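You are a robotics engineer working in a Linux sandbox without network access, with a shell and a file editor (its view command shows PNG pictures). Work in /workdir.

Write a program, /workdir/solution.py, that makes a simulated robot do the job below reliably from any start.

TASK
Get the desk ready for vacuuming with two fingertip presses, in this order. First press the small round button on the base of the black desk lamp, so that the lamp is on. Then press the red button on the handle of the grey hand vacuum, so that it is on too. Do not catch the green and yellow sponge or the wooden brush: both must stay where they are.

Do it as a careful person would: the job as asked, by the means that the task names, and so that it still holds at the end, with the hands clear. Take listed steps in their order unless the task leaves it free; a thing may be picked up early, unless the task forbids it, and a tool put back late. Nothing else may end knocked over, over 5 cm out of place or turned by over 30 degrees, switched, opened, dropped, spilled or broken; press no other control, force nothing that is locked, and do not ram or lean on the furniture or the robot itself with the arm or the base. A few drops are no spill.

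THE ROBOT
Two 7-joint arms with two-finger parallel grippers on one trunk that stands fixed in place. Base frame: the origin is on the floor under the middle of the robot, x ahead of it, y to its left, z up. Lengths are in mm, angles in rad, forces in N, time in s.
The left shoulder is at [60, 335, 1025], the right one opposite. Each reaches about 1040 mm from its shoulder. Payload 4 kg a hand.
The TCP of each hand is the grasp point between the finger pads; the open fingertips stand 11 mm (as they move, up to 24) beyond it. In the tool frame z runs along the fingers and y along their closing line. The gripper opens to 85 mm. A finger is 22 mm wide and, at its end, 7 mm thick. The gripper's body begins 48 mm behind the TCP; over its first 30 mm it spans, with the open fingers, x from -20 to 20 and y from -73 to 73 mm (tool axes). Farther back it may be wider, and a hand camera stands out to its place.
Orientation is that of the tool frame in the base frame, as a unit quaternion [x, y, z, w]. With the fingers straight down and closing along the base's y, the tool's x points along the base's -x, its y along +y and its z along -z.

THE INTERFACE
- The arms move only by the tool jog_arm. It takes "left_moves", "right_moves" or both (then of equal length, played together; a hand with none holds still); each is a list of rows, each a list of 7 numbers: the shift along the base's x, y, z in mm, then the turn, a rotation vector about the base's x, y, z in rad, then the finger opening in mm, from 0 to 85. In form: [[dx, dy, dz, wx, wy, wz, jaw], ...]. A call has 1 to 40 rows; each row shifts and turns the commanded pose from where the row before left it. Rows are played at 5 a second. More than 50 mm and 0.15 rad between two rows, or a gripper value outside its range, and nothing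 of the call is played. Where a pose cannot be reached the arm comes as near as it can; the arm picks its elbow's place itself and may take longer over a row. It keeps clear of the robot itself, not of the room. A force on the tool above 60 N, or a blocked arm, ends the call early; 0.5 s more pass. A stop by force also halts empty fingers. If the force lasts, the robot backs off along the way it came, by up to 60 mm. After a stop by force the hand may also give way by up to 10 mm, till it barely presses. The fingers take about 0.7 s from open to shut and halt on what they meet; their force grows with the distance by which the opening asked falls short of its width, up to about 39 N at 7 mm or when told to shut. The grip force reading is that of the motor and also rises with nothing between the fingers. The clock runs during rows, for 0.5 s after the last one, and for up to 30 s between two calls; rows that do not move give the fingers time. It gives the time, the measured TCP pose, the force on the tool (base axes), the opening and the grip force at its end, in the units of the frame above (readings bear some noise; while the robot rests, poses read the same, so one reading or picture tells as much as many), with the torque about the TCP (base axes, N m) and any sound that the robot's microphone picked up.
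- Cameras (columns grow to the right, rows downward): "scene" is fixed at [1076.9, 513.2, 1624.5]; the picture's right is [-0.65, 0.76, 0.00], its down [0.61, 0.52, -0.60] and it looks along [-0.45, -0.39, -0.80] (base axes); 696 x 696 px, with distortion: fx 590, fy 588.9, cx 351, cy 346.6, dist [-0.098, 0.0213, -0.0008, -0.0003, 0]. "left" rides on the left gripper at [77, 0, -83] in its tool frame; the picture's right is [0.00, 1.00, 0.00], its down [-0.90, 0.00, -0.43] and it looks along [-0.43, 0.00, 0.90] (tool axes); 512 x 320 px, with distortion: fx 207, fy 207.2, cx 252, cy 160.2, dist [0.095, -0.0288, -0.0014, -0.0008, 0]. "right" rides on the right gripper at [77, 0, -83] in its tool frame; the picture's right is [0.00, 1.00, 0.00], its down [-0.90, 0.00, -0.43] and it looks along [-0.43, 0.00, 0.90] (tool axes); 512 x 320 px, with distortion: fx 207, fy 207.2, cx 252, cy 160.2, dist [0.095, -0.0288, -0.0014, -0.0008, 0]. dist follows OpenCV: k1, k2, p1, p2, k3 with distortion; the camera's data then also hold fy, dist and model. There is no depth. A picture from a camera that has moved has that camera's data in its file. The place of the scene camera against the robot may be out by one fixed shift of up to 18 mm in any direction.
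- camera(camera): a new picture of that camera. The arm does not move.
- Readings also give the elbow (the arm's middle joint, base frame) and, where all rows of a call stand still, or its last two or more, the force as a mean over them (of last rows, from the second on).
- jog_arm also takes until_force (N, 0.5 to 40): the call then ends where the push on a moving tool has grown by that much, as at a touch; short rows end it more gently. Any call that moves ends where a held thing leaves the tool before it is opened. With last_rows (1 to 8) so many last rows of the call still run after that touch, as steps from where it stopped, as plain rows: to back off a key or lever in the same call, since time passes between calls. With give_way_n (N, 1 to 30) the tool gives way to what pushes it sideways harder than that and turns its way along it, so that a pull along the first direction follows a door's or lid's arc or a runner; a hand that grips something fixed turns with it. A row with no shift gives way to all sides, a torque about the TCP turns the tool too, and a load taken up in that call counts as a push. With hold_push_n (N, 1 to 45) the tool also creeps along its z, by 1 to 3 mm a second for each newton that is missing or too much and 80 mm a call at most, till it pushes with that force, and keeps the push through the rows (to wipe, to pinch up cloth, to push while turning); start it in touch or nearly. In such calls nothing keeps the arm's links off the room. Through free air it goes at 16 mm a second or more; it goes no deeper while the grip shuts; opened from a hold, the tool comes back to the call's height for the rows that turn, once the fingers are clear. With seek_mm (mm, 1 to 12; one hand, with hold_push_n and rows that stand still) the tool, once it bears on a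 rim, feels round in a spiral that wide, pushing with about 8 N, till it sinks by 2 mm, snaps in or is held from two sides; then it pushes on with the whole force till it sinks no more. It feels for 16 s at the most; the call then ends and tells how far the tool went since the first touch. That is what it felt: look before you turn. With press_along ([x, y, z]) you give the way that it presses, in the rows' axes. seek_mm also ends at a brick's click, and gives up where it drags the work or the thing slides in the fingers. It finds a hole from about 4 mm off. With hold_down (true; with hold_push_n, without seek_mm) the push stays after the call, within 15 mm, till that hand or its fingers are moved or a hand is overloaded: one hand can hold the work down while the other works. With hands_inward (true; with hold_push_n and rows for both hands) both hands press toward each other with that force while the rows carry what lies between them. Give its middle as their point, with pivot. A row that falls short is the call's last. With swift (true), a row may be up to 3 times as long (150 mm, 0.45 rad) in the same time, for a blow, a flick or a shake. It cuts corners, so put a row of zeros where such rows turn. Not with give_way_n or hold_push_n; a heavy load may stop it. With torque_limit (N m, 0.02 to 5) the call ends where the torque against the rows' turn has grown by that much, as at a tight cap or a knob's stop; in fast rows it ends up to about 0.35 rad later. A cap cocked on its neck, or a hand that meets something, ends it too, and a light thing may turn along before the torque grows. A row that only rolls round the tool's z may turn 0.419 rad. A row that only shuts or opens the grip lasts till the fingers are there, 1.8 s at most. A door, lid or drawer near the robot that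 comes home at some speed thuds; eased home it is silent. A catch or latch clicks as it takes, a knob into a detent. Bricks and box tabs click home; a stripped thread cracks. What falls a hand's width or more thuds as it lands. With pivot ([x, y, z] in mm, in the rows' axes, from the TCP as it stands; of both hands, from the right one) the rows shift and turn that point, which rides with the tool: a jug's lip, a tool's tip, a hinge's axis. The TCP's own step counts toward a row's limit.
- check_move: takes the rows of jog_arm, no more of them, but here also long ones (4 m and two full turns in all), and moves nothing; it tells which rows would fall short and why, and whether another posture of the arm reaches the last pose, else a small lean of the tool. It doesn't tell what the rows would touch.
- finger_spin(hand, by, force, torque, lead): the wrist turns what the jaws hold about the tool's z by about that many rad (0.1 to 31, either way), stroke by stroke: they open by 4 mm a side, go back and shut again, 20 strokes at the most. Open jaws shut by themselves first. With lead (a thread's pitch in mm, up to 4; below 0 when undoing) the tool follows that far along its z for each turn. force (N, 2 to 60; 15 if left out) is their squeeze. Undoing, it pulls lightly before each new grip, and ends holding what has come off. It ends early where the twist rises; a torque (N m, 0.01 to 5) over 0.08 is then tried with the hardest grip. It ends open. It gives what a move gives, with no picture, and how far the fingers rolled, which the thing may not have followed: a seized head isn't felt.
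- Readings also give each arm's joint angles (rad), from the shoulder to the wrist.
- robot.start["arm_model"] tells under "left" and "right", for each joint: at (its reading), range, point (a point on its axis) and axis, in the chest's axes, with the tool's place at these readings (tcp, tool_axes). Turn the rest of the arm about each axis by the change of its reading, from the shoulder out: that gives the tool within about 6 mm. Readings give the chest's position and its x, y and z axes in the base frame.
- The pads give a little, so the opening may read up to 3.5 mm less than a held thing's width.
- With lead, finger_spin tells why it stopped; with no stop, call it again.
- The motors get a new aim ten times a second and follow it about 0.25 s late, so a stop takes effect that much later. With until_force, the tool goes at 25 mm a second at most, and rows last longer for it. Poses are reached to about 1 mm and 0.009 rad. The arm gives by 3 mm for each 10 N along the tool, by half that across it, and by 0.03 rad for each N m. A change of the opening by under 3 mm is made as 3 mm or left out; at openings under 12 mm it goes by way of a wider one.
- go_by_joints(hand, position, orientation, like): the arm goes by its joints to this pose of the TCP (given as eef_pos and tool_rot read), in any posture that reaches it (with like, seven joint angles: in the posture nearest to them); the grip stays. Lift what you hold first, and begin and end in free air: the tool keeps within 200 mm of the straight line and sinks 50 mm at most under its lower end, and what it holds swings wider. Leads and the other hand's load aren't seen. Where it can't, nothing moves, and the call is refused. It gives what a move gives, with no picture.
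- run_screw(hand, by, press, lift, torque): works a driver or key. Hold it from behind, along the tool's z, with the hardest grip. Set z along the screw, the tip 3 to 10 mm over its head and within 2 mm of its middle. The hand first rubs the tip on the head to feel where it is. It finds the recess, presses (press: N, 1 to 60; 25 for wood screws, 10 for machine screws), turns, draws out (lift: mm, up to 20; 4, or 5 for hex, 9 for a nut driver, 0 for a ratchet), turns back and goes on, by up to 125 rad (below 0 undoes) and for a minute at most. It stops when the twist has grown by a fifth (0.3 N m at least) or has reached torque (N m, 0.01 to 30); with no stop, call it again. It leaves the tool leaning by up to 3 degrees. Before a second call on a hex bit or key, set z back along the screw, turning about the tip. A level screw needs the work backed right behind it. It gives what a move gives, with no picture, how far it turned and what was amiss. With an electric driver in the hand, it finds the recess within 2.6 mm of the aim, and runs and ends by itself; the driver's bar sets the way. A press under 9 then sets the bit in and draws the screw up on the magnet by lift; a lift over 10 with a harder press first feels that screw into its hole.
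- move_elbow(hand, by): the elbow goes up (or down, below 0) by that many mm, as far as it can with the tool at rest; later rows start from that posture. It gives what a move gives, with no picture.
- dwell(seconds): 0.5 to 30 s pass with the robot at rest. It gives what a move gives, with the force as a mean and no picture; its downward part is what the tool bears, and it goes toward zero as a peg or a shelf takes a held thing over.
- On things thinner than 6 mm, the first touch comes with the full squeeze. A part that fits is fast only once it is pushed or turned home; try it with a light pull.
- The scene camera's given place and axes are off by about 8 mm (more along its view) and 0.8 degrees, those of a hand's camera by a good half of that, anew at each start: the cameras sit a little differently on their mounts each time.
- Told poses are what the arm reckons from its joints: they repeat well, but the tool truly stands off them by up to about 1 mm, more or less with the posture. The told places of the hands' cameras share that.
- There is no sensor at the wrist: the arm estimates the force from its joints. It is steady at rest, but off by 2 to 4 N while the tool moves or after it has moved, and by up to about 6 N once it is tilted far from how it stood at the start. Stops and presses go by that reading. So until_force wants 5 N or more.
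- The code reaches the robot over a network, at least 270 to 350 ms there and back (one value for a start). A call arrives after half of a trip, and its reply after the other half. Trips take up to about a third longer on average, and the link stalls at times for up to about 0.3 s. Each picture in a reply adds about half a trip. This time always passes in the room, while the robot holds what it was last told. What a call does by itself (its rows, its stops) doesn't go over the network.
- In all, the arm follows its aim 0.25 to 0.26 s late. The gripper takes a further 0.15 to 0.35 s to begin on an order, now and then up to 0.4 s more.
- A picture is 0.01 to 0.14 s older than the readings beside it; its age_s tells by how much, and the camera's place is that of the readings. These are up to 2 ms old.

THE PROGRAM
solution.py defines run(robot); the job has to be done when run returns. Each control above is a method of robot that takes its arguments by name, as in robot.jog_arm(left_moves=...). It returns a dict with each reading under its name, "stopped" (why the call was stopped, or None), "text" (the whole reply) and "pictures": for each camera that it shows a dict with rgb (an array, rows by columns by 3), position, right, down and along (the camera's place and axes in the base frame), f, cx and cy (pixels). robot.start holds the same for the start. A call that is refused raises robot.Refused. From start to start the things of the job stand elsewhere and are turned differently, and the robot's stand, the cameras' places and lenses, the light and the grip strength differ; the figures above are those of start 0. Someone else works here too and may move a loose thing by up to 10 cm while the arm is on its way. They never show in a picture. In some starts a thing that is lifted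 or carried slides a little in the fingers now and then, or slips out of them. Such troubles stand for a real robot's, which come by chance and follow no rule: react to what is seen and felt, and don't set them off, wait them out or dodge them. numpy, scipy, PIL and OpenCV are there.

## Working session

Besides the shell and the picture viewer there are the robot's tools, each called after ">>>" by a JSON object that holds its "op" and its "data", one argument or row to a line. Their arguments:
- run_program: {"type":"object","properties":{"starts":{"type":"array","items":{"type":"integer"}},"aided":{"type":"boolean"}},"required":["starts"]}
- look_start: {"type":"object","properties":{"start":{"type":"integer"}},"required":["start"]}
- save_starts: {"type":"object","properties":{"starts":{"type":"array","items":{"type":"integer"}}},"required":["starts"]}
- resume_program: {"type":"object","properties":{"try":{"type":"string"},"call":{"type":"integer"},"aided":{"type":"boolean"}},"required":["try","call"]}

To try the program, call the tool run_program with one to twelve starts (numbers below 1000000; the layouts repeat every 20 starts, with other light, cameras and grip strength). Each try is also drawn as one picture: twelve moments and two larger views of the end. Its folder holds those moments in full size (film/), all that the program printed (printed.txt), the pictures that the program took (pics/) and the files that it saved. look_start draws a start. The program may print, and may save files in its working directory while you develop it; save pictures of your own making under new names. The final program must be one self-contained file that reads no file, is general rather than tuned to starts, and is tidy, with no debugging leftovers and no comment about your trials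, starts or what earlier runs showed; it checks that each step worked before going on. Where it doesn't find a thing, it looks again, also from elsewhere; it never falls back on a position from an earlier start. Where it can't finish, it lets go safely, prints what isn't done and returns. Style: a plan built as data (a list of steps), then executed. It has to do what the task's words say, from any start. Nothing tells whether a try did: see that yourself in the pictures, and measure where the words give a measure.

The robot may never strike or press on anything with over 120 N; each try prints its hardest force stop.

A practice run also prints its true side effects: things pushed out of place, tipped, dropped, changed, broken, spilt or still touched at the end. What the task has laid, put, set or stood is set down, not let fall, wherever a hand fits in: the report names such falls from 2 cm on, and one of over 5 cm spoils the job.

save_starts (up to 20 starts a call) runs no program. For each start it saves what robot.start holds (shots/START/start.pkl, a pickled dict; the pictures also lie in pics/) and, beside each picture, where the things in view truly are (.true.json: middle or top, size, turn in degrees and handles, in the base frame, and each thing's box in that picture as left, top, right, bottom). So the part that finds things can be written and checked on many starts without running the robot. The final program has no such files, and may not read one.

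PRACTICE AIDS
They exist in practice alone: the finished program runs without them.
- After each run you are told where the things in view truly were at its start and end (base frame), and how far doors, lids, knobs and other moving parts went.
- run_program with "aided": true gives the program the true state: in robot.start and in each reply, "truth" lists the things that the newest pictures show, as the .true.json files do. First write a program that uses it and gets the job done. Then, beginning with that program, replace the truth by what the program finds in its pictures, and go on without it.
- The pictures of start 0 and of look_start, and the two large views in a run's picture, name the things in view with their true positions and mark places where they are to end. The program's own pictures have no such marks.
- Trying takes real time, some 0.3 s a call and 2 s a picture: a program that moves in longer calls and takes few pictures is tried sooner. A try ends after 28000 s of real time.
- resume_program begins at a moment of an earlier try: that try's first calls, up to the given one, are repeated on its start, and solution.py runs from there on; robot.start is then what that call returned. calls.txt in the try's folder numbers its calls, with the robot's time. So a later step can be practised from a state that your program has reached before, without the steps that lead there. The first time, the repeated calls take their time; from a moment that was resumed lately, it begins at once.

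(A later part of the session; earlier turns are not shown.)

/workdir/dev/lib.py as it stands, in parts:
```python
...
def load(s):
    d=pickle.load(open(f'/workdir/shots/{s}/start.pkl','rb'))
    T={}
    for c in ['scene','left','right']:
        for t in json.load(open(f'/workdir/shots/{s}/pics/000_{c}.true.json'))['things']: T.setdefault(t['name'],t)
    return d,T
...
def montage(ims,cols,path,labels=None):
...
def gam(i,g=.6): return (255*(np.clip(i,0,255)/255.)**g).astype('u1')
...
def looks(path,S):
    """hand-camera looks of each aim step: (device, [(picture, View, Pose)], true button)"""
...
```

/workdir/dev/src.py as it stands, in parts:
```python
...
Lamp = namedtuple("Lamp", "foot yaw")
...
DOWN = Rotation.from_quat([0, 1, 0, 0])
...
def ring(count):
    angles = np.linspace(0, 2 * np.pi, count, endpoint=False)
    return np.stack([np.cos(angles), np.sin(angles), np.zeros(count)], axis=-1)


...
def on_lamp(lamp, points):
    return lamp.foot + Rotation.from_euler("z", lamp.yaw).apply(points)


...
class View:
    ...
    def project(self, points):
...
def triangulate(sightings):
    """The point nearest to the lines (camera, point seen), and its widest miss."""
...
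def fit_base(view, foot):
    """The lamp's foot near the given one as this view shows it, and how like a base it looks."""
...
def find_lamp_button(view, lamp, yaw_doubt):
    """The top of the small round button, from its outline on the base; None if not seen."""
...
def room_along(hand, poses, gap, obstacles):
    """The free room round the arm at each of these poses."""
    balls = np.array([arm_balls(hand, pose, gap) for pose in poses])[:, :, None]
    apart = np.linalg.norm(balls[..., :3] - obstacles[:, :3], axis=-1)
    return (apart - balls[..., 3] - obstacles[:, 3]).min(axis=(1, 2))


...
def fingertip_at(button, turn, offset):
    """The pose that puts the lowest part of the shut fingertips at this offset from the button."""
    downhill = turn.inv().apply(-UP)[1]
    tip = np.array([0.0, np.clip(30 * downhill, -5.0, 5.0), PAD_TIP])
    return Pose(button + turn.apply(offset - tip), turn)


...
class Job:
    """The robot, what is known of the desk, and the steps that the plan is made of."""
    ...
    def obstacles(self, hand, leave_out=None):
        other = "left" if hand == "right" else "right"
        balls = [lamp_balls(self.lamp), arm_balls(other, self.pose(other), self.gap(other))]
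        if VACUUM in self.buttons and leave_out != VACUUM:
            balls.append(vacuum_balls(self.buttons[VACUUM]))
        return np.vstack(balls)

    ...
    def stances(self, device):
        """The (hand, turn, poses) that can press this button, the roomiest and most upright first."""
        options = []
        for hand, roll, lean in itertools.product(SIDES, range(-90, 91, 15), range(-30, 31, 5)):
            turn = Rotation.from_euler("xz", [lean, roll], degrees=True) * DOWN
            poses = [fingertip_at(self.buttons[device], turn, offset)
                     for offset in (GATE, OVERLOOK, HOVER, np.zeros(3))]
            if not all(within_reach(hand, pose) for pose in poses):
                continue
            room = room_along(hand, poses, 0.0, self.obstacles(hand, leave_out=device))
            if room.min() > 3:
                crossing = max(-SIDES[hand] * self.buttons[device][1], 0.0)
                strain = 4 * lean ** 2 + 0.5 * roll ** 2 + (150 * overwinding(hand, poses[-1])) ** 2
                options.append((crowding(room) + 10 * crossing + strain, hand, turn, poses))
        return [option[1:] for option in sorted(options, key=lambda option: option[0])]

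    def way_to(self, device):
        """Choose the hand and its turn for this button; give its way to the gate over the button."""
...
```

```bash
cd /workdir/dev; cat > t_plan3.py <<'EOF'
import time
from lib import *
import src as S
np.set_printoptions(suppress=True,linewidth=220)
class R:
    def check_move(s,**k): return {'text':'every row is in reach'}
d,T=load(5); r=R(); r.start=d
for bx,by in((772,-159),(772,-109),(672,-209),(672,-109)):
  for dx in (-30,0,30):
    out=[]
    for yaw in (-12,0,6,12):
        j=S.Job(r); j.lamp=S.Lamp(np.array([bx+30+dx,by+46,750.]),np.radians(yaw)); j.buttons={'lamp':S.on_lamp(j.lamp,S.LAMP_BUTTON),'vacuum':np.array([bx-152,by+280,904.])}
        st=j.stances('lamp')
        try: way=j.way_to('lamp'); out.append(f"{len(st)} {j.hand[0]}{(j.turn*S.DOWN.inv()).as_euler('xyz',degrees=True).round()[[0,2]]} {S.room_along(j.hand,[S.fingertip_at(j.buttons['lamp'],j.turn,o) for o in(S.GATE,S.OVERLOOK,S.HOVER,np.zeros(3))],0,j.obstacles(j.hand)).round()}")
        except S.Setback: out.append(f'{len(st)} NONE')
    print(bx,by,dx,*[o.ljust(42) for o in out])
EOF
python3 t_plan3.py
```

```text
772 -159 -30 7 r[ 30. -30.] [75. 58. 42. 17.]           5 r[ 30. -15.] [82. 56. 41. 17.]           4 r[ 30. -15.] [68. 61. 43. 17.]           4 r[ 30. -15.] [52. 66. 45. 17.]          
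772 -159 0 6 r[ 30. -30.] [75. 58. 42. 17.]           4 r[ 30. -15.] [82. 56. 41. 17.]           2 r[ 30. -30.] [30. 72. 47. 17.]           2 r[ 30. -30.] [15. 71. 46. 17.]          
772 -159 30 4 r[ 30. -30.] [75. 58. 42. 17.]           3 r[ 30. -30.] [45. 68. 46. 17.]           2 r[ 30. -30.] [30. 72. 47. 17.]           1 NONE                                    
772 -109 -30 7 r[ 30. -30.] [75. 58. 42. 17.]           5 r[ 30. -15.] [82. 56. 41. 17.]           4 r[ 30. -15.] [68. 61. 43. 17.]           4 r[ 30. -15.] [52. 66. 45. 17.]          
772 -109 0 5 r[ 30. -30.] [75. 58. 42. 17.]           4 r[ 30. -15.] [82. 56. 41. 17.]           2 r[ 30. -30.] [30. 72. 47. 17.]           2 r[ 30. -30.] [15. 71. 46. 17.]          
772 -109 30 4 r[ 30. -30.] [75. 58. 42. 17.]           3 r[ 30. -30.] [45. 68. 46. 17.]           2 r[ 30. -30.] [30. 72. 47. 17.]           1 r[ 30. -30.] [15. 71. 46. 17.]          
672 -209 -30 10 r[ 25. -30.] [57. 43. 30.  9.]          10 r[ 25. -30.] [29. 53. 33.  8.]          8 r[ 25. -15.] [50. 46. 31.  9.]           9 r[ 25. -15.] [36. 51. 32.  8.]          
672 -209 0 10 r[ 25. -30.] [57. 43. 30.  9.]          9 r[ 30. -30.] [45. 68. 46. 17.]           6 r[ 25. -15.] [50. 46. 31.  9.]           6 r[ 30. -15.] [52. 66. 45. 17.]          
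672 -209 30 9 r[ 30. -30.] [75. 58. 42. 17.]           8 r[ 30. -30.] [45. 68. 46. 17.]           6 r[ 30. -15.] [68. 61. 43. 17.]           6 r[ 30. -15.] [52. 66. 45. 17.]          
672 -109 -30 10 r[ 30. -30.] [75. 58. 42. 17.]          10 r[ 30. -30.] [45. 68. 46. 17.]          8 r[ 25. -15.] [50. 46. 31.  9.]           9 r[ 30. -15.] [52. 66. 45. 17.]          
672 -109 0 10 r[ 30. -30.] [75. 58. 42. 17.]          8 r[ 30. -30.] [45. 68. 46. 17.]           6 r[ 30. -15.] [68. 61. 43. 17.]           6 r[ 30. -15.] [52. 66. 45. 17.]          
672 -109 30 9 r[ 30. -30.] [75. 58. 42. 17.]           8 r[ 30. -30.] [45. 68. 46. 17.]           6 r[ 30. -15.] [68. 61. 43. 17.]           6 r[ 30. -15.] [52. 66. 45. 17.]          
```

```bash
cd /workdir/dev; sed -i 's/itertools.product(SIDES, range(-90, 91, 15), range(-30, 31, 5))/itertools.product(SIDES, range(-90, 91, 6), range(-35, 36, 5))/' src.py; time python3 t_plan3.py; export OMP_NUM_THREADS=1; python3 t_plan2.py 0 > /tmp/a.txt & python3 t_plan2.py 1 > /tmp/b.txt; wait; cat /tmp/a.txt /tmp/b.txt | head -30; grep -c NONE /tmp/a.txt /tmp/b.txt; cat /tmp/a.txt /tmp/b.txt | grep -o "way-\?[0-9]*" | sed s/way// | sort -n | head; cd ..; cat dev/src.py dev/tail.py > solution.py
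```

```text
772 -159 -30 29 r[ 30. -30.] [75. 58. 42. 17.]          20 r[ 30. -24.] [60. 63. 44. 17.]          16 r[ 30. -18.] [60. 63. 44. 17.]          13 r[ 30. -12.] [60. 63. 44. 17.]         
772 -159 0 24 r[ 30. -30.] [75. 58. 42. 17.]          16 r[ 30. -24.] [60. 63. 44. 17.]          12 r[ 30. -18.] [60. 63. 44. 17.]          9 r[ 30. -18.] [45. 68. 46. 17.]          
772 -159 30 19 r[ 30. -30.] [75. 58. 42. 17.]          12 r[ 30. -24.] [60. 63. 44. 17.]          9 r[ 35. -24.] [63. 83. 53. 22.]           4 r[ 35. -24.] [47. 87. 54. 22.]          
772 -109 -30 29 r[ 30. -30.] [75. 58. 42. 17.]          21 r[ 30. -24.] [60. 63. 44. 17.]          17 r[ 30. -18.] [60. 63. 44. 17.]          13 r[ 30. -12.] [60. 63. 44. 17.]         
772 -109 0 24 r[ 30. -30.] [75. 58. 42. 17.]          17 r[ 30. -18.] [75. 58. 42. 17.]          12 r[ 30. -18.] [60. 63. 44. 17.]          9 r[ 30. -18.] [45. 68. 46. 17.]          
772 -109 30 19 r[ 30. -30.] [75. 58. 42. 17.]          12 r[ 30. -24.] [60. 63. 44. 17.]          9 r[ 35. -24.] [63. 83. 53. 22.]           4 r[ 35. -24.] [47. 87. 54. 22.]          
672 -209 -30 40 r[ 25. -30.] [57. 43. 30.  9.]          36 r[ 25. -24.] [43. 48. 32.  9.]          34 r[ 25. -18.] [43. 48. 32.  9.]          30 r[ 25. -18.] [29. 53. 33.  8.]         
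672 -209 0 38 r[ 30. -36.] [60. 63. 44. 17.]          32 r[ 30. -30.] [45. 68. 46. 17.]          28 r[ 30. -24.] [45. 68. 46. 17.]          24 r[ 30. -18.] [45. 68. 46. 17.]         
672 -209 30 36 r[ 30. -36.] [60. 63. 44. 17.]          26 r[ 30. -24.] [60. 63. 44. 17.]          22 r[ 30. -24.] [45. 68. 46. 17.]          19 r[ 30. -18.] [45. 68. 46. 17.]         
672 -109 -30 40 r[ 30. -36.] [60. 63. 44. 17.]          36 r[ 30. -24.] [60. 63. 44. 17.]          34 r[ 30. -18.] [60. 63. 44. 17.]          30 r[ 30. -18.] [45. 68. 46. 17.]         
672 -109 0 38 r[ 30. -36.] [60. 63. 44. 17.]          33 r[ 30. -24.] [60. 63. 44. 17.]          29 r[ 30. -18.] [60. 63. 44. 17.]          22 r[ 30. -18.] [45. 68. 46. 17.]         
672 -109 30 36 r[ 30. -30.] [75. 58. 42. 17.]          26 r[ 30. -24.] [60. 63. 44. 17.]          22 r[ 30. -18.] [60. 63. 44. 17.]          19 r[ 30. -12.] [60. 63. 44. 17.]         
0 | r[ 30. -24.] n2 st21 way41 in17 | l[0. 0.] n2 st204 way126 in98 | r[ 30. -30.] n2 st21 way28 in17 | r[ 30. -12.] n2 st21 way39 in17 | 0.6s
2 | r[ 30. -24.] n2 st69 way65 in17 | l[0. 0.] n2 st132 way121 in98 | r[ 30. -36.] n2 st69 way23 in17 | r[ 25. -12.] n2 st69 way69 in9 | 0.8s
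4 | r[ 30. -24.] n2 st167 way82 in17 | l[0. 0.] n2 st262 way118 in98 | r[ 30. -30.] n2 st167 way51 in17 | r[ 30. -12.] n2 st167 way130 in17 | 0.5s
6 | r[ 30. -18.] n2 st176 way83 in17 | l[0. 0.] n2 st157 way102 in98 | r[ 30. -30.] n2 st176 way18 in17 | r[ 35. -24.] n2 st176 way132 in22 | 0.5s
8 | r[ 30. -24.] n2 st16 way30 in17 | l[0. 0.] n2 st128 way104 in98 | r[ 30. -30.] n2 st16 way24 in17 | r[ 30. -18.] n2 st16 way28 in17 | 0.7s
10 | r[ 30. -24.] n2 st44 way56 in17 | l[0. 0.] n2 st220 way137 in98 | r[ 30. -36.] n2 st44 way49 in17 | r[ 30. -12.] n2 st44 way50 in17 | 0.5s
12 | r[ 30. -24.] n2 st113 way82 in17 | l[0. 0.] n2 st200 way99 in98 | r[ 30. -30.] n2 st113 way49 in17 | r[ 35. -24.] n2 st113 way116 in22 | 0.4s
14 | r[ 30. -24.] n2 st106 way82 in17 | l[0. 0.] n2 st237 way118 in98 | r[ 30. -30.] n2 st106 way36 in17 | r[ 30. -18.] n2 st106 way93 in17 | 0.6s
16 | r[ 30. -30.] n2 st27 way42 in17 | l[0. 0.] n2 st177 way120 in98 | r[ 30. -36.] n2 st27 way12 in17 | r[ 30. -18.] n2 st27 way44 in17 | 0.7s
18 | r[ 30. -24.] n5 st414 way85 in17 | l[0. 0.] n2 st201 way96 in98 | r[ 30. -30.] n5 st414 way48 in17 | r[ 30. -12.] n5 st414 way133 in17 | 0.9s
20 | r[ 30. -24.] n2 st52 way61 in17 | l[0. 0.] n2 st121 way99 in98 | r[ 30. -30.] n2 st52 way37 in17 | r[ 30. -12.] n2 st52 way72 in17 | 0.6s
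22 | r[ 30. -24.] n2 st-5 way15 in17 | l[0. 0.] n2 st137 way125 in98 | r[ 30. -36.] n2 st-5 way9 in17 | r[ 30. -18.] n2 st-5 way15 in17 | 0.7s
24 | r[ 30. -24.] n5 st423 way75 in17 | l[0. 0.] n2 st149 way102 in98 | r[ 30. -30.] n5 st423 way46 in17 | r[ 30. -18.] n5 st423 way97 in17 | 0.8s
26 | r[ 30. -18.] n2 st103 way83 in17 | l[0. 0.] n2 st201 way94 in98 | r[ 30. -30.] n2 st103 way16 in17 | r[ 30. -18.] n2 st103 way110 in17 | 0.5s
28 | r[ 30. -24.] n2 st81 way81 in17 | l[0. 0.] n2 st163 way122 in98 | r[ 30. -30.] n2 st81 way46 in17 | r[ 30. -12.] n2 st81 way85 in17 | 0.5s
30 | r[ 30. -24.] n2 st37 way46 in17 | l[0. 0.] n2 st197 way113 in98 | r[ 30. -36.] n2 st37 way11 in17 | r[ 30. -18.] n2 st37 way45 in17 | 0.5s
32 | r[ 30. -24.] n5 st418 way75 in17 | l[0. 0.] n2 st229 way127 in98 | r[ 30. -30.] n5 st418 way63 in17 | r[ 30. -18.] n5 st418 way82 in17 | 0.9s
34 | r[ 30. -24.] n2 st78 way82 in17 | l[0. 0.] n2 st266 way111 in98 | r[ 30. -30.] n2 st78 way61 in17 | r[ 30. -18.] n2 st78 way90 in17 | 0.4s
36 | r[ 30. -30.] n2 st-2 way13 in17 | l[0. 0.] n2 st199 way125 in98 | r[ 25. -30.] n2 st-2 way15 in8 | r[ 30. -18.] n2 st-2 way12 in17 | 0.6s
38 | r[ 30. -24.] n2 st43 way57 in17 | l[0. 0.] n2 st196 way104 in98 | r[ 30. -30.] n2 st43 way37 in17 | r[ 30. -12.] n2 st43 way61 in17 | 0.5s
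40 | r[ 30. -24.] n2 st57 way61 in17 | l[0. 0.] n2 st193 way122 in98 | r[ 30. -30.] n2 st57 way26 in17 | r[ 30. -12.] n2 st57 way78 in17 | 0.7s
42 | r[ 30. -24.] n2 st9 way30 in17 | l[0. 0.] n2 st173 way118 in98 | r[ 25. -30.] n2 st9 way24 in8 | r[ 30. -18.] n2 st9 way29 in17 | 0.6s
44 | r[ 30. -24.] n2 st124 way82 in17 | l[0. 0.] n2 st216 way118 in98 | r[ 30. -30.] n2 st124 way29 in17 | r[ 35. -18.] n2 st124 way99 in22 | 0.5s
46 | r[ 30. -18.] n2 st77 way78 in17 | l[0. 0.] n2 st186 way110 in98 | r[ 30. -30.] n2 st77 way21 in17 | r[ 35. -24.] n2 st77 way82 in22 | 0.5s
48 | r[ 30. -24.] n2 st27 way43 in17 | l[0. 0.] n2 st193 way130 in98 | r[ 30. -36.] n2 st27 way32 in17 | r[ 30. -12.] n2 st27 way41 in17 | 0.5s
50 | r[ 30. -24.] n2 st39 way49 in17 | l[0. 0.] n2 st189 way130 in98 | r[ 30. -36.] n2 st39 way42 in17 | r[ 30. -18.] n2 st39 way46 in17 | 0.6s
52 | r[ 30. -24.] n2 st75 way75 in17 | l[0. 0.] n2 st202 way100 in98 | r[ 30. -30.] n2 st75 way57 in17 | r[ 30. -12.] n2 st75 way83 in17 | 0.5s
54 | r[ 30. -24.] n2 st97 way82 in17 | l[0. 0.] n2 st199 way99 in98 | r[ 30. -30.] n2 st97 way48 in17 | r[ 30. -18.] n2 st97 way98 in17 | 0.5s
56 | r[ 30. -30.] n2 st-9 way15 in17 | l[0. 0.] n2 st203 way148 in98 | r[ 30. -36.] n2 st-9 way3 in17 | r[ 30. -18.] n2 st-9 way15 in17 | 0.7s
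58 | r[ 30. -24.] n2 st27 way46 in17 | l[0. 0.] n2 st132 way104 in98 | r[ 30. -30.] n2 st27 way25 in17 | r[ 30. -12.] n2 st27 way46 in17 | 0.5s
/tmp/a.txt:0
/tmp/b.txt:0
3
6
8
8
9
9
10
10
11
11
real	1m1.091s
user	0m56.990s
sys	0m3.924s
```

>>> {"op": "run_program", "data": {
  "starts": [105,109,101,106,112,113,114,115,116,117,118,119]
}}

```text
start 105: the program ran to its end; ended at 92 s after 54 calls; force stops 0; side effects: none; picture: runs/009_start105/film.png
truly, at the start (base frame, mm): desk lamp switch middle [772.0, -159.0, 772.0], slid to -0.0 (shut 0.0, open 2.0); hand vacuum power button middle [620.0, 121.0, 902.0], slid to -0.0 (shut 0.0, open 2.0); sponge middle [745.0, 396.0, 766.0]; upholstery brush middle [916.0, 328.0, 770.0], turned -98.0 degrees; hand vacuum middle [620.0, 201.0, 826.0], turned -90.0 degrees
truly, at the end (base frame, mm): desk lamp switch middle [772.0, -159.0, 772.0], slid to -0.0 (shut 0.0, open 2.0); hand vacuum power button middle [620.0, 121.0, 902.0], slid to -0.0 (shut 0.0, open 2.0); sponge middle [745.0, 396.0, 766.0]; upholstery brush middle [916.0, 328.0, 770.0], turned -98.0 degrees
truly, parts that move: desk lamp switch slides from 0 (shut) to 2 (open) mm: -0 at the start, -0 to 2 on the way, -0 at the end; hand vacuum power button slides from 0 (shut) to 2 (open) mm: -0 at the start, -0 to 1.8 on the way, -0 at the end
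   find:lamp [ 774.1 -157.5  774.5] yaw 0.0
   stand_off:lamp [ 479.8 -550.1 1049.5] 1.862
   approach:lamp [ 774.1 -157.5  774.5] yaw 0.0
   approach:lamp right [ 30.   0. -24.] 2.393 [387.9, -513.0, 1214.9]
   aim:lamp [ 771.7 -157.4  774.2] yaw 1.0
   press:lamp heard click stopped in row 24 (right hand): 
   find:vacuum [621.3 122.6 897.3] yaw 1.0
   stand_off:vacuum [ 437.5  142.6 1132.4] 2.525
   approach:vacuum [621.3 122.6 897.3] yaw 1.0
   approach:vacuum left [0. 0. 0.] 2.658 [356.9, 267.8, 1316.9]
   aim:vacuum [620.3 120.8 901. ] yaw 1.0
   press:vacuum heard click stopped in row 19 (left hand): t
The lamp and the vacuum are on, and the hands are clear.

start 109: the program ran to its end; ended at 110 s after 69 calls; force stops 0; side effects: none; picture: runs/009_start109/film.png
truly, at the start (base frame, mm): desk lamp switch middle [772.0, -159.0, 772.0], slid to -0.0 (shut 0.0, open 2.0); hand vacuum power button middle [620.0, 121.0, 902.0], slid to -0.0 (shut 0.0, open 2.0); sponge middle [769.0, 308.0, 766.0]; upholstery brush middle [900.0, 355.0, 770.0], turned -110.0 degrees; hand vacuum middle [620.0, 201.0, 826.0], turned -90.0 degrees
truly, at the end (base frame, mm): desk lamp switch middle [772.0, -159.0, 772.0], slid to -0.0 (shut 0.0, open 2.0); hand vacuum power button middle [620.0, 121.0, 902.0], slid to -0.0 (shut 0.0, open 2.0); sponge middle [769.0, 308.0, 766.0]; upholstery brush middle [900.0, 355.0, 770.0], turned -110.0 degrees
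truly, parts that move: desk lamp switch slides from 0 (shut) to 2 (open) mm: -0 at the start, -0 to 2 on the way, -0 at the end; hand vacuum power button slides from 0 (shut) to 2 (open) mm: -0 at the start, -0 to 1.5 on the way, -0 at the end
   find:lamp [ 774.9 -164.   786.2] yaw 0.0
   stand_off:lamp [ 480.2 -449.8 1061.7] 1.524
   approach:lamp [ 774.9 -164.   786.2] yaw 0.0
   approach:lamp right [ 30.   0. -18.] 2.464 [410.9, -512.0, 1169.9]
Could not aim at the lamp's button: the looks at the lamp's button disagree
   find:lamp [ 772.1 -163.4  782.6] yaw 0.0
   stand_off:lamp [ 746.5 -252.4  957.1] 2.47
   approach:lamp [ 772.1 -163.4  782.6] yaw 0.0
   approach:lamp right [ 30.   0. -24.] 2.283 [395.0, -532.0, 1180.0]
   aim:lamp [ 770.7 -160.   773.8] yaw 1.0
   press:lamp heard click stopped in row 25 (right hand): 
   find:vacuum [614.3 129.6 897.8] yaw 1.0
   stand_off:vacuum [ 429.8  162.1 1142.6] 2.557
   approach:vacuum [614.3 129.6 897.8] yaw 1.0
   approach:vacuum left [0. 0. 0.] 2.642 [350.9, 280.9, 1324.9]
   aim:vacuum [619.1 118.5 902.5] yaw 1.0
   press:vacuum heard click stopped in row 21 (left hand): t
The lamp and the vacuum are on, and the hands are clear.

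start 101: the program ran to its end; ended at 90 s after 54 calls; force stops 0; side effects: none; picture: runs/009_start101/film.png
truly, at the start (base frame, mm): desk lamp switch middle [722.0, -109.0, 772.0], slid to -0.0 (shut 0.0, open 2.0); hand vacuum power button middle [570.0, 171.0, 902.0], slid to -0.0 (shut 0.0, open 2.0); sponge middle [719.0, 453.0, 766.0]; upholstery brush middle [840.0, 338.0, 770.0], turned -1.0 degrees; hand vacuum middle [570.0, 251.0, 826.0], turned -90.0 degrees
truly, at the end (base frame, mm): desk lamp switch middle [722.0, -109.0, 772.0], slid to -0.0 (shut 0.0, open 2.0); hand vacuum power button middle [570.0, 171.0, 902.0], slid to -0.0 (shut 0.0, open 2.0); sponge middle [719.0, 453.0, 766.0]; upholstery brush middle [840.0, 338.0, 770.0], turned -1.0 degrees; hand vacuum middle [570.0, 251.0, 826.0], turned -90.0 degrees
truly, parts that move: desk lamp switch slides from 0 (shut) to 2 (open) mm: -0 at the start, -0 to 1.9 on the way, -0 at the end; hand vacuum power button slides from 0 (shut) to 2 (open) mm: -0 at the start, -0 to 1.8 on the way, -0 at the end
   find:lamp [ 732.1 -100.2  773.5] yaw -1.0
   stand_off:lamp [ 379.8 -550.  1138.9] 2.393
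   approach:lamp [ 732.1 -100.2  773.5] yaw -1.0
   approach:lamp right [ 30.   0. -24.] 2.541 [356.1, -445.1, 1301.0]
   aim:lamp [ 721.2 -109.8  773.9] yaw 0.5
   press:lamp heard click stopped in row 23 (right hand): 
   find:vacuum [580.8 179.2 901.1] yaw 0.5
   stand_off:vacuum [ 400.9  225.5 1095.8] 2.791
   approach:vacuum [580.7 179.2 901.1] yaw 0.5
   approach:vacuum left [0. 0. 0.] 2.735 [298.1, 309.9, 1371.0]
   aim:vacuum [569.2 169.4 901.1] yaw 0.5
   press:vacuum heard click stopped in row 19 (left hand): t
The lamp and the vacuum are on, and the hands are clear.

start 106: the program ran to its end; ended at 82 s after 51 calls; force stops 0; side effects: none; picture: runs/009_start106/film.png
truly, at the start (base frame, mm): desk lamp switch middle [772.0, -109.0, 772.0], slid to -0.0 (shut 0.0, open 2.0); hand vacuum power button middle [620.0, 171.0, 902.0], slid to -0.0 (shut 0.0, open 2.0); sponge middle [787.0, 374.0, 766.0]; upholstery brush middle [900.0, 405.0, 770.0], turned -110.0 degrees; hand vacuum middle [620.0, 251.0, 826.0], turned -90.0 degrees
truly, at the end (base frame, mm): desk lamp switch middle [772.0, -109.0, 772.0], slid to -0.0 (shut 0.0, open 2.0); hand vacuum power button middle [620.0, 171.0, 902.0], slid to -0.0 (shut 0.0, open 2.0); sponge middle [787.0, 374.0, 766.0]; upholstery brush middle [900.0, 405.0, 770.0], turned -110.0 degrees
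truly, parts that move: desk lamp switch slides from 0 (shut) to 2 (open) mm: -0 at the start, -0 to 2 on the way, -0 at the end; hand vacuum power button slides from 0 (shut) to 2 (open) mm: -0 at the start, -0 to 1.8 on the way, -0 at the end
   find:lamp [ 768.7 -111.4  767.4] yaw -4.0
   stand_off:lamp [ 480.1 -350.3 1042.4] 2.944
   approach:lamp [ 768.7 -111.4  767.4] yaw -4.0
   approach:lamp right [ 30.   0. -24.] 2.585 [379.9, -436.0, 1277.0]
   aim:lamp [ 772.4 -109.   774.9] yaw 0.6
   press:lamp heard click stopped in row 24 (right hand): 
   find:vacuum [616.1 149.9 902.6] yaw 0.6
   stand_off:vacuum [ 407.2  212.4 1151.3] 2.677
   approach:vacuum [616.3 149.9 902.6] yaw 0.6
   approach:vacuum left [0. 0. 0.] 2.644 [354.1, 301.0, 1324.1]
   aim:vacuum [618.8 171.2 902.2] yaw 0.6
   press:vacuum heard click stopped in row 20 (left hand): t
The lamp and the vacuum are on, and the hands are clear.

start 112: the program ran to its end; ended at 83 s after 51 calls; force stops 0; side effects: none; picture: runs/009_start112/film.png
truly, at the start (base frame, mm): desk lamp switch middle [772.0, -159.0, 772.0], slid to -0.0 (shut 0.0, open 2.0); hand vacuum power button middle [620.0, 121.0, 902.0], slid to -0.0 (shut 0.0, open 2.0); sponge middle [739.0, 293.0, 766.0]; upholstery brush middle [872.0, 359.0, 770.0], turned -98.0 degrees; hand vacuum middle [620.0, 201.0, 826.0], turned -90.0 degrees; desk lamp middle [700.0, -113.0, 978.0], turned -90.0 degrees
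truly, at the end (base frame, mm): desk lamp switch middle [772.0, -159.0, 772.0], slid to -0.0 (shut 0.0, open 2.0); hand vacuum power button middle [620.0, 121.0, 902.0], slid to -0.0 (shut 0.0, open 2.0); sponge middle [739.0, 293.0, 766.0]; upholstery brush middle [872.0, 359.0, 770.0], turned -98.0 degrees
truly, parts that move: desk lamp switch slides from 0 (shut) to 2 (open) mm: -0 at the start, -0 to 2 on the way, -0 at the end; hand vacuum power button slides from 0 (shut) to 2 (open) mm: -0 at the start, -0 to 1.8 on the way, -0 at the end
   find:lamp [ 768.3 -153.3  778.2] yaw 0.0
   stand_off:lamp [ 479.5 -449.6 1052.6] 2.946
   approach:lamp [ 768.3 -153.3  778.2] yaw 0.0
   approach:lamp right [ 30.   0. -24.] 2.477 [377.1, -495.9, 1246.9]
   aim:lamp [ 773.3 -158.3  773.3] yaw 0.0
   press:lamp heard click stopped in row 22 (right hand): 
   find:vacuum [615.5 126.8 903. ] yaw 0.0
   stand_off:vacuum [ 441.7  128.2 1090.4] 2.494
   approach:vacuum [615.4 126.9 903. ] yaw 0.0
   approach:vacuum left [0. 0. 0.] 2.667 [349.8, 273.0, 1323.9]
   aim:vacuum [619.2 120.6 903. ] yaw 0.0
   press:vacuum heard click stopped in row 21 (left hand): t
The lamp and the vacuum are on, and the hands are clear.

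start 113: the program ran to its end; ended at 84 s after 51 calls; force stops 0; side effects: none; picture: runs/009_start113/film.png
truly, at the start (base frame, mm): desk lamp switch middle [722.0, -159.0, 772.0], slid to -0.0 (shut 0.0, open 2.0); hand vacuum power button middle [570.0, 121.0, 902.0], slid to -0.0 (shut 0.0, open 2.0); sponge middle [711.0, 317.0, 766.0]; upholstery brush middle [866.0, 350.0, 770.0], turned -66.0 degrees; hand vacuum middle [570.0, 201.0, 826.0], turned -90.0 degrees; desk lamp middle [650.0, -113.0, 978.0], turned -90.0 degrees
truly, at the end (base frame, mm): desk lamp switch middle [722.0, -159.0, 772.0], slid to -0.0 (shut 0.0, open 2.0); hand vacuum power button middle [570.0, 121.0, 902.0], slid to -0.0 (shut 0.0, open 2.0); sponge middle [711.0, 317.0, 766.0]; upholstery brush middle [866.0, 350.0, 770.0], turned -66.0 degrees
truly, parts that move: desk lamp switch slides from 0 (shut) to 2 (open) mm: -0 at the start, -0 to 2 on the way, -0 at the end; hand vacuum power button slides from 0 (shut) to 2 (open) mm: -0 at the start, -0 to 1.7 on the way, -0 at the end
   find:lamp [ 719.1 -155.9  781.2] yaw -1.0
   stand_off:lamp [ 290.2 -449.8 1145.7] 2.705
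   approach:lamp [ 719.1 -155.9  781.2] yaw -1.0
   approach:lamp right [ 30.   0. -24.] 2.208 [356.7, -556.1, 1219.8]
   aim:lamp [ 722.8 -158.5  774.8] yaw 1.1
   press:lamp heard click stopped in row 22 (right hand): 
   find:vacuum [574.8 110.1 904.6] yaw 1.1
   stand_off:vacuum [ 418.6  189.5 1091.5] 2.47
   approach:vacuum [575.1 109.7 904.6] yaw 1.1
   approach:vacuum left [0. 0. 0.] 2.447 [342.0, 309.9, 1337.2]
   aim:vacuum [570.3 121.3 899.5] yaw 1.1
   press:vacuum heard click stopped in row 16 (left hand): t
The lamp and the vacuum are on, and the hands are clear.

start 114: the program ran to its end; ended at 83 s after 51 calls; force stops 0; side effects: none; picture: runs/009_start114/film.png
truly, at the start (base frame, mm): desk lamp switch middle [772.0, -159.0, 772.0], slid to -0.0 (shut 0.0, open 2.0); hand vacuum power button middle [620.0, 121.0, 902.0], slid to -0.0 (shut 0.0, open 2.0); sponge middle [743.0, 338.0, 766.0]; upholstery brush middle [869.0, 337.0, 770.0], turned 90.0 degrees
truly, at the end (base frame, mm): desk lamp switch middle [772.0, -159.0, 772.0], slid to -0.0 (shut 0.0, open 2.0); hand vacuum power button middle [620.0, 121.0, 902.0], slid to -0.0 (shut 0.0, open 2.0); sponge middle [743.0, 338.0, 766.0]; upholstery brush middle [869.0, 337.0, 770.0], turned 90.0 degrees
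truly, parts that move: desk lamp switch slides from 0 (shut) to 2 (open) mm: -0 at the start, -0 to 2 on the way, -0 at the end; hand vacuum power button slides from 0 (shut) to 2 (open) mm: -0 at the start, -0 to 1.8 on the way, -0 at the end
   find:lamp [ 760.1 -154.   762.1] yaw -1.0
   stand_off:lamp [ 481.  -449.7 1037.3] 3.014
   approach:lamp [ 760.1 -154.   762.1] yaw -1.0
   approach:lamp right [ 30.   0. -24.] 2.491 [373.0, -499.1, 1248.9]
   aim:lamp [ 770.2 -158.7  776.1] yaw 1.6
   press:lamp heard click stopped in row 25 (right hand): 
   find:vacuum [611.4 120.7 897.6] yaw 1.6
   stand_off:vacuum [ 480.1  150.2 1133.8] 2.733
   approach:vacuum [610.5 120.2 897.6] yaw 1.6
   approach:vacuum left [0. 0. 0.] 2.773 [326.0, 237.9, 1337.9]
   aim:vacuum [619.9 121.2 901.4] yaw 1.6
   press:vacuum heard click stopped in row 20 (left hand): t
The lamp and the vacuum are on, and the hands are clear.

start 115: the program ran to its end; ended at 83 s after 51 calls; force stops 0; side effects: none; picture: runs/009_start115/film.png
truly, at the start (base frame, mm): desk lamp switch middle [722.0, -159.0, 772.0], slid to -0.0 (shut 0.0, open 2.0); hand vacuum power button middle [570.0, 121.0, 902.0], slid to -0.0 (shut 0.0, open 2.0); sponge middle [693.0, 352.0, 766.0]; upholstery brush middle [839.0, 351.0, 770.0], turned -119.0 degrees; desk lamp middle [650.0, -113.0, 978.0], turned -90.0 degrees; hand vacuum middle [570.0, 201.0, 826.0], turned -90.0 degrees
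truly, at the end (base frame, mm): desk lamp switch middle [722.0, -159.0, 772.0], slid to -0.0 (shut 0.0, open 2.0); hand vacuum power button middle [570.0, 121.0, 902.0], slid to -0.0 (shut 0.0, open 2.0); sponge middle [693.0, 352.0, 766.0]; upholstery brush middle [839.0, 351.0, 770.0], turned -119.0 degrees
truly, parts that move: desk lamp switch slides from 0 (shut) to 2 (open) mm: -0 at the start, -0 to 2 on the way, -0 at the end; hand vacuum power button slides from 0 (shut) to 2 (open) mm: -0 at the start, -0 to 1.8 on the way, -0 at the end
   find:lamp [ 717.5 -156.5  772.4] yaw 2.0
   stand_off:lamp [ 380.3 -551.1 1137.6] 3.063
   approach:lamp [ 717.5 -156.5  772.4] yaw 2.0
   approach:lamp right [ 30.   0. -24.] 2.25 [352.2, -553.9, 1228.9]
   aim:lamp [ 721.2 -159.3  773.6] yaw 1.0
   press:lamp heard click stopped in row 23 (right hand): 
   find:vacuum [563.7 122.6 901.2] yaw 1.0
   stand_off:vacuum [ 350.4  138.1 1157.3] 2.503
   approach:vacuum [563.5 122.5 901.2] yaw 1.0
   approach:vacuum left [0. 0. 0.] 2.611 [298.0, 284.8, 1369.1]
   aim:vacuum [569.6 123.1 900.6] yaw 1.0
   press:vacuum heard click stopped in row 19 (left hand): t
The lamp and the vacuum are on, and the hands are clear.

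start 116: the program ran to its end; ended at 87 s after 51 calls; force stops 0; side effects: none; picture: runs/009_start116/film.png
truly, at the start (base frame, mm): desk lamp switch middle [672.0, -209.0, 772.0], slid to -0.0 (shut 0.0, open 2.0); hand vacuum power button middle [520.0, 71.0, 902.0], slid to -0.0 (shut 0.0, open 2.0); sponge middle [650.0, 272.0, 766.0]; upholstery brush middle [780.0, 310.0, 770.0], turned -103.0 degrees; hand vacuum middle [520.0, 151.0, 826.0], turned -90.0 degrees; desk lamp middle [600.0, -163.0, 978.0], turned -90.0 degrees
truly, at the end (base frame, mm): desk lamp switch middle [672.0, -209.0, 772.0], slid to -0.0 (shut 0.0, open 2.0); hand vacuum power button middle [520.0, 71.0, 902.0], slid to -0.0 (shut 0.0, open 2.0); sponge middle [650.0, 272.0, 766.0]; upholstery brush middle [780.0, 310.0, 770.0], turned -103.0 degrees
truly, parts that move: desk lamp switch slides from 0 (shut) to 2 (open) mm: -0 at the start, -0 to 2 on the way, -0 at the end; hand vacuum power button slides from 0 (shut) to 2 (open) mm: -0 at the start, -0 to 1.8 on the way, -0 at the end
   find:lamp [ 667.6 -215.8  769.9] yaw -1.0
   stand_off:lamp [ 380.4 -550.3 1134. ] 3.063
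   approach:lamp [ 667.6 -215.8  769.9] yaw -1.0
   approach:lamp right [ 25.   0. -24.] 2.262 [316.8, -569.0, 1258.1]
   aim:lamp [ 670.9 -209.8  775.5] yaw 1.1
   press:lamp heard click stopped in row 25 (right hand): 
   find:vacuum [515.6  59.7 904.7] yaw 1.1
   stand_off:vacuum [ 446.7  107.8 1090.4] 2.48
   approach:vacuum [515.7  59.6 904.7] yaw 1.1
   approach:vacuum left [0. 0. 0.] 2.456 [278.1, 262.0, 1378.1]
   aim:vacuum [519.8  69.9 900.5] yaw 1.1
   press:vacuum heard click stopped in row 18 (left hand): t
The lamp and the vacuum are on, and the hands are clear.

start 117: the program ran to its end; ended at 86 s after 51 calls; force stops 0; side effects: none; picture: runs/009_start117/film.png
truly, at the start (base frame, mm): desk lamp switch middle [722.0, -209.0, 772.0], slid to -0.0 (shut 0.0, open 2.0); hand vacuum power button middle [570.0, 71.0, 902.0], slid to -0.0 (shut 0.0, open 2.0); sponge middle [696.0, 324.0, 766.0]; upholstery brush middle [835.0, 295.0, 770.0], turned -93.0 degrees; hand vacuum middle [570.0, 151.0, 826.0], turned -90.0 degrees; desk lamp middle [650.0, -163.0, 978.0], turned -90.0 degrees
truly, at the end (base frame, mm): desk lamp switch middle [722.0, -209.0, 772.0], slid to -0.0 (shut 0.0, open 2.0); hand vacuum power button middle [570.0, 71.0, 902.0], slid to -0.0 (shut 0.0, open 2.0); sponge middle [696.0, 324.0, 766.0]; upholstery brush middle [835.0, 295.0, 770.0], turned -93.0 degrees
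truly, parts that move: desk lamp switch slides from 0 (shut) to 2 (open) mm: -0 at the start, -0 to 2 on the way, -0 at the end; hand vacuum power button slides from 0 (shut) to 2 (open) mm: -0 at the start, -0 to 1.8 on the way, -0 at the end
   find:lamp [ 716.7 -202.3  786.8] yaw -1.0
   stand_off:lamp [ 480.7 -450.8 1151. ] 2.911
   approach:lamp [ 716.7 -202.3  786.8] yaw -1.0
   approach:lamp right [ 30.   0. -24.] 2.405 [333.2, -561.0, 1248.1]
   aim:lamp [ 722.1 -208.9  774.2] yaw 1.1
   press:lamp heard click stopped in row 22 (right hand): 
   find:vacuum [569.6  73.6 896. ] yaw 1.1
   stand_off:vacuum [ 433.6  151.5 1125.8] 2.55
   approach:vacuum [569.6  73.4 896. ] yaw 1.1
   approach:vacuum left [0. 0. 0.] 2.512 [322.9, 261.8, 1346.2]
   aim:vacuum [569.4  70.1 900. ] yaw 1.1
   press:vacuum heard click stopped in row 19 (left hand): t
The lamp and the vacuum are on, and the hands are clear.

start 118: the program ran to its end; ended at 81 s after 51 calls; force stops 0; side effects: none; picture: runs/009_start118/film.png
truly, at the start (base frame, mm): desk lamp switch middle [722.0, -109.0, 772.0], slid to -0.0 (shut 0.0, open 2.0); hand vacuum power button middle [570.0, 171.0, 902.0], slid to -0.0 (shut 0.0, open 2.0); sponge middle [727.0, 421.0, 766.0]; upholstery brush middle [853.0, 364.0, 770.0], turned 4.0 degrees; desk lamp middle [650.0, -63.0, 978.0], turned -90.0 degrees; hand vacuum middle [570.0, 251.0, 826.0], turned -90.0 degrees
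truly, at the end (base frame, mm): desk lamp switch middle [722.0, -109.0, 772.0], slid to -0.0 (shut 0.0, open 2.0); hand vacuum power button middle [570.0, 171.0, 902.0], slid to -0.0 (shut 0.0, open 2.0); sponge middle [727.0, 421.0, 766.0]; upholstery brush middle [853.0, 364.0, 770.0], turned 4.0 degrees; hand vacuum middle [570.0, 251.0, 826.0], turned -90.0 degrees
truly, parts that move: desk lamp switch slides from 0 (shut) to 2 (open) mm: -0 at the start, -0 to 2 on the way, -0 at the end; hand vacuum power button slides from 0 (shut) to 2 (open) mm: -0 at the start, -0 to 1.7 on the way, -0 at the end
   find:lamp [ 721.9 -109.4  768.2] yaw 1.0
   stand_off:lamp [ 379.7 -450.1 1043.4] 3.063
   approach:lamp [ 721.9 -109.4  768.2] yaw 1.0
   approach:lamp right [ 30.   0. -24.] 2.279 [363.1, -506.8, 1257.0]
   aim:lamp [ 721.1 -109.2  776.6] yaw 1.0
   press:lamp heard click stopped in row 26 (right hand): 
   find:vacuum [560.9 169.5 896. ] yaw 1.0
   stand_off:vacuum [ 479.9  150.3 1131.3] 2.747
   approach:vacuum [562.  169.1 896. ] yaw 1.0
   approach:vacuum left [0. 0. 0.] 2.852 [262.1, 267.1, 1388.1]
   aim:vacuum [569.6 172.  900.4] yaw 1.0
   press:vacuum heard click stopped in row 18 (left hand): t
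The lamp and the vacuum are on, and the hands are clear.

start 119: the program ran to its end; ended at 82 s after 51 calls; force stops 0; side effects: none; picture: runs/009_start119/film.png
truly, at the start (base frame, mm): desk lamp switch middle [672.0, -159.0, 772.0], slid to -0.0 (shut 0.0, open 2.0); hand vacuum power button middle [520.0, 121.0, 902.0], slid to -0.0 (shut 0.0, open 2.0); sponge middle [653.0, 387.0, 766.0]; upholstery brush middle [771.0, 348.0, 770.0], turned -73.0 degrees; hand vacuum middle [520.0, 201.0, 826.0], turned -90.0 degrees; desk lamp middle [600.0, -113.0, 978.0], turned -90.0 degrees
truly, at the end (base frame, mm): desk lamp switch middle [672.0, -159.0, 772.0], slid to -0.0 (shut 0.0, open 2.0); hand vacuum power button middle [520.0, 121.0, 902.0], slid to -0.0 (shut 0.0, open 2.0); sponge middle [653.0, 387.0, 766.0]; upholstery brush middle [771.0, 348.0, 770.0], turned -73.0 degrees
truly, parts that move: desk lamp switch slides from 0 (shut) to 2 (open) mm: -0 at the start, -0 to 2 on the way, -0 at the end; hand vacuum power button slides from 0 (shut) to 2 (open) mm: -0 at the start, -0 to 1.9 on the way, -0 at the end
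   find:lamp [ 671.9 -167.1  781.3] yaw 0.0
   stand_off:lamp [ 380.1 -449.9 1146. ] 2.904
   approach:lamp [ 671.9 -167.1  781.3] yaw 0.0
   approach:lamp right [ 30.   0. -24.] 2.288 [309.9, -561.9, 1271.0]
   aim:lamp [ 671.3 -161.   775.6] yaw 1.5
   press:lamp heard click stopped in row 23 (right hand): 
   find:vacuum [518.2 111.9 910. ] yaw 1.5
   stand_off:vacuum [ 442.8  124.2 1121.1] 2.531
   approach:vacuum [518.2 111.9 910. ] yaw 1.5
   approach:vacuum left [0. 0. 0.] 2.56 [260.1, 290.0, 1393.0]
   aim:vacuum [519.7 119.9 901.5] yaw 1.5
   press:vacuum heard click stopped in row 18 (left hand): t
The lamp and the vacuum are on, and the hands are clear.
```

```bash
cd /workdir/dev; cat > a5.py <<'EOF'
from lib import *
import src as S
np.set_printoptions(suppress=True,linewidth=250)
ims=[];labs=[]
for path in sorted(glob.glob('../runs/'+sys.argv[1])):
    for dev,L,b in looks(path,S):
        if dev!='lamp': continue
        o=[];lines=[]
        for k,(p,V,P) in enumerate(L):
            f,l=S.fit_base(V,b+[30,46,-25]); loc={}
            def tr(fr,ev,arg):
                if fr.f_code.co_name=='find_lamp_button':
                    if ev=='return': loc.update(fr.f_locals)
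                    return tr
            sys.settrace(tr); seen=S.find_lamp_button(V,S.Lamp(f,0.),.5 if k==0 else .2); sys.settrace(None)
            sc,pl=loc['scores'],loc['places']; far=np.linalg.norm(pl-pl[sc.argmax()],axis=1)>6
            seen=pl[sc.argmax()]; lines.append((V.position,seen)); x,m=S.triangulate(lines) if k else (seen,0)
            o.append(f'[b{l:.2f} {sc.max():.2f}/{sc[far].max():.2f}/{np.median(sc):.2f} {(seen-b).round()} m{m:.1f} d{np.linalg.norm(x-seen):.1f}]')
            if len(sys.argv)>2 and sys.argv[2] in path:
                im=cv2.resize(gam(p['rgb']),None,fx=1.5,fy=1.5,interpolation=cv2.INTER_CUBIC)
                for u in V.project(np.vstack([f+85*S.ring(40),seen+9*S.ring(10)]))*1.5+.25: cv2.circle(im,tuple(int(round(q)) for q in u),1,(0,255,0),-1)
                ims.append(im)
        print(path[-3:],*o)
if ims: montage(ims,2,'/tmp/v.png')
EOF
python3 a5.py '009_*' 109; python3 a5.py '008_*'
```

```text
101 [b0.96 0.84/0.59/0.31 [ 3. -0. -4.] m0.0 d0.0] [b0.66 0.95/0.70/0.54 [ 4. -0. -3.] m0.3 d3.1] [b0.83 0.88/0.67/0.49 [ 4.  0. -3.] m0.6 d1.6]
105 [b0.97 0.90/0.62/0.32 [ 5. -1. -7.] m0.0 d0.0] [b0.63 0.96/0.67/0.52 [ 5. -1. -7.] m0.3 d4.7] [b0.82 0.93/0.67/0.49 [ 4. -1. -6.] m0.4 d4.3]
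106 [b0.98 0.91/0.56/0.35 [ 2.  2. -2.] m0.0 d0.0] [b0.66 0.97/0.70/0.53 [ 2.  3. -2.] m0.2 d1.7] [b0.84 0.89/0.64/0.50 [ 2.  3. -2.] m0.3 d2.8]
109 [b0.88 0.88/0.56/0.33 [ 2. -4. -6.] m0.0 d0.0] [b0.64 0.96/0.64/0.54 [ 2. -4. -5.] m0.0 d11.1]
109 [b0.97 0.84/0.55/0.32 [ 2. -3. -7.] m0.0 d0.0] [b0.65 0.96/0.65/0.54 [ 2. -5. -6.] m0.1 d10.5] [b0.80 0.85/0.68/0.49 [ 2. -4. -6.] m0.8 d0.4]
112 [b0.98 0.82/0.55/0.35 [ 2.  7. -2.] m0.0 d0.0] [b0.66 0.95/0.62/0.53 [ 2.  6. -2.] m0.6 d0.6] [b0.85 0.85/0.66/0.49 [ 1.  6. -1.] m0.6 d2.8]
113 [b0.98 0.88/0.60/0.36 [-2. -1.  0.] m0.0 d0.0] [b0.57 0.97/0.71/0.53 [-2. -3.  1.] m0.3 d6.5] [b0.78 0.87/0.71/0.52 [-2. -2.  0.] m0.7 d1.2]
114 [b0.95 0.88/0.59/0.34 [ 1.  9. -7.] m0.0 d0.0] [b0.59 0.98/0.65/0.54 [ 1.  8. -6.] m0.4 d3.9] [b0.87 0.89/0.65/0.50 [ 2.  9. -7.] m0.6 d0.4]
115 [b0.98 0.90/0.59/0.33 [-4.  1. -3.] m0.0 d0.0] [b0.59 0.97/0.68/0.54 [-4.  0. -3.] m0.2 d3.8] [b0.82 0.88/0.65/0.50 [-4.  1. -3.] m0.3 d1.4]
116 [b0.96 0.88/0.60/0.33 [-5. -4. -1.] m0.0 d0.0] [b0.58 0.95/0.68/0.53 [-4. -3.  0.] m0.6 d1.5] [b0.78 0.87/0.66/0.51 [-4. -4.  0.] m0.7 d0.3]
117 [b0.97 0.89/0.61/0.35 [-1.  2. -9.] m0.0 d0.0] [b0.59 0.96/0.69/0.56 [ 0.  1. -8.] m0.0 d6.2] [b0.84 0.89/0.65/0.50 [-0.  2. -8.] m0.5 d2.0]
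118 [b0.97 0.90/0.67/0.37 [ 4. -1. -7.] m0.0 d0.0] [b0.64 0.97/0.67/0.54 [ 5. -2. -8.] m0.2 d0.2] [b0.80 0.88/0.63/0.52 [ 4. -2. -8.] m0.4 d0.8]
119 [b0.97 0.90/0.56/0.33 [-3. -4.  5.] m0.0 d0.0] [b0.60 0.97/0.68/0.55 [-2. -4.  6.] m0.7 d8.4] [b0.83 0.90/0.65/0.51 [-1. -4.  6.] m1.2 d0.7]
100 [b0.83 0.95/0.63/0.43 [-4.  2.  1.] m0.0 d0.0] [b0.64 0.98/0.65/0.55 [-3.  2.  1.] m0.0 d2.4] [b0.70 0.88/0.68/0.55 [-3.  2.  1.] m0.3 d1.4]
101 [b0.82 0.87/0.58/0.32 [ 4.  0. -4.] m0.0 d0.0] [b0.72 0.97/0.67/0.55 [ 4.  1. -3.] m0.6 d1.4] [b0.71 0.88/0.69/0.51 [ 4.  1. -3.] m0.7 d1.9]
102 [b0.84 0.91/0.62/0.33 [ 4. -3.  4.] m0.0 d0.0] [b0.70 0.98/0.69/0.54 [ 4. -4.  4.] m0.6 d0.7] [b0.73 0.89/0.70/0.51 [ 4. -3.  4.] m0.6 d2.1]
103 [b0.89 0.93/0.62/0.33 [ 1. -3. -1.] m0.0 d0.0] [b0.71 0.99/0.67/0.55 [ 1. -3. -0.] m0.1 d3.1] [b0.78 0.91/0.68/0.53 [ 0. -3.  0.] m0.4 d0.9]
104 [b0.87 0.92/0.60/0.35 [-2. -4.  1.] m0.0 d0.0] [b0.66 0.98/0.68/0.52 [-1. -5.  3.] m0.3 d7.8] [b0.75 0.90/0.68/0.52 [-1. -4.  2.] m0.6 d1.5]
106 [b0.95 0.87/0.61/0.34 [ 2.  2. -2.] m0.0 d0.0] [b0.68 0.95/0.68/0.55 [ 2.  2. -2.] m0.0 d0.2] [b0.80 0.89/0.68/0.50 [ 2.  3. -2.] m0.2 d1.5]
107 [b0.94 0.87/0.60/0.36 [-1. -1.  1.] m0.0 d0.0] [b0.62 0.97/0.67/0.58 [-2. -1.  1.] m0.1 d0.8] [b0.71 0.89/0.72/0.54 [-1.  0.  1.] m0.6 d1.9]
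108 [b0.85 0.93/0.58/0.36 [-9. -2. -1.] m0.0 d0.0] [b0.66 0.99/0.71/0.56 [-9. -2.  0.] m0.5 d2.7] [b0.72 0.88/0.66/0.54 [-8. -2.  1.] m1.0 d2.2]
110 [b0.97 0.90/0.59/0.42 [ 4. -1. -5.] m0.0 d0.0] [b0.71 0.98/0.67/0.57 [ 4. -1. -4.] m0.2 d0.2] [b0.73 0.89/0.69/0.53 [ 4. -1. -4.] m0.4 d0.5]
111 [b0.82 0.91/0.62/0.35 [ 1.  2. -3.] m0.0 d0.0] [b0.67 0.99/0.63/0.54 [ 1.  2. -3.] m0.2 d1.4] [b0.70 0.90/0.68/0.50 [ 2.  2. -3.] m0.3 d0.4]
```

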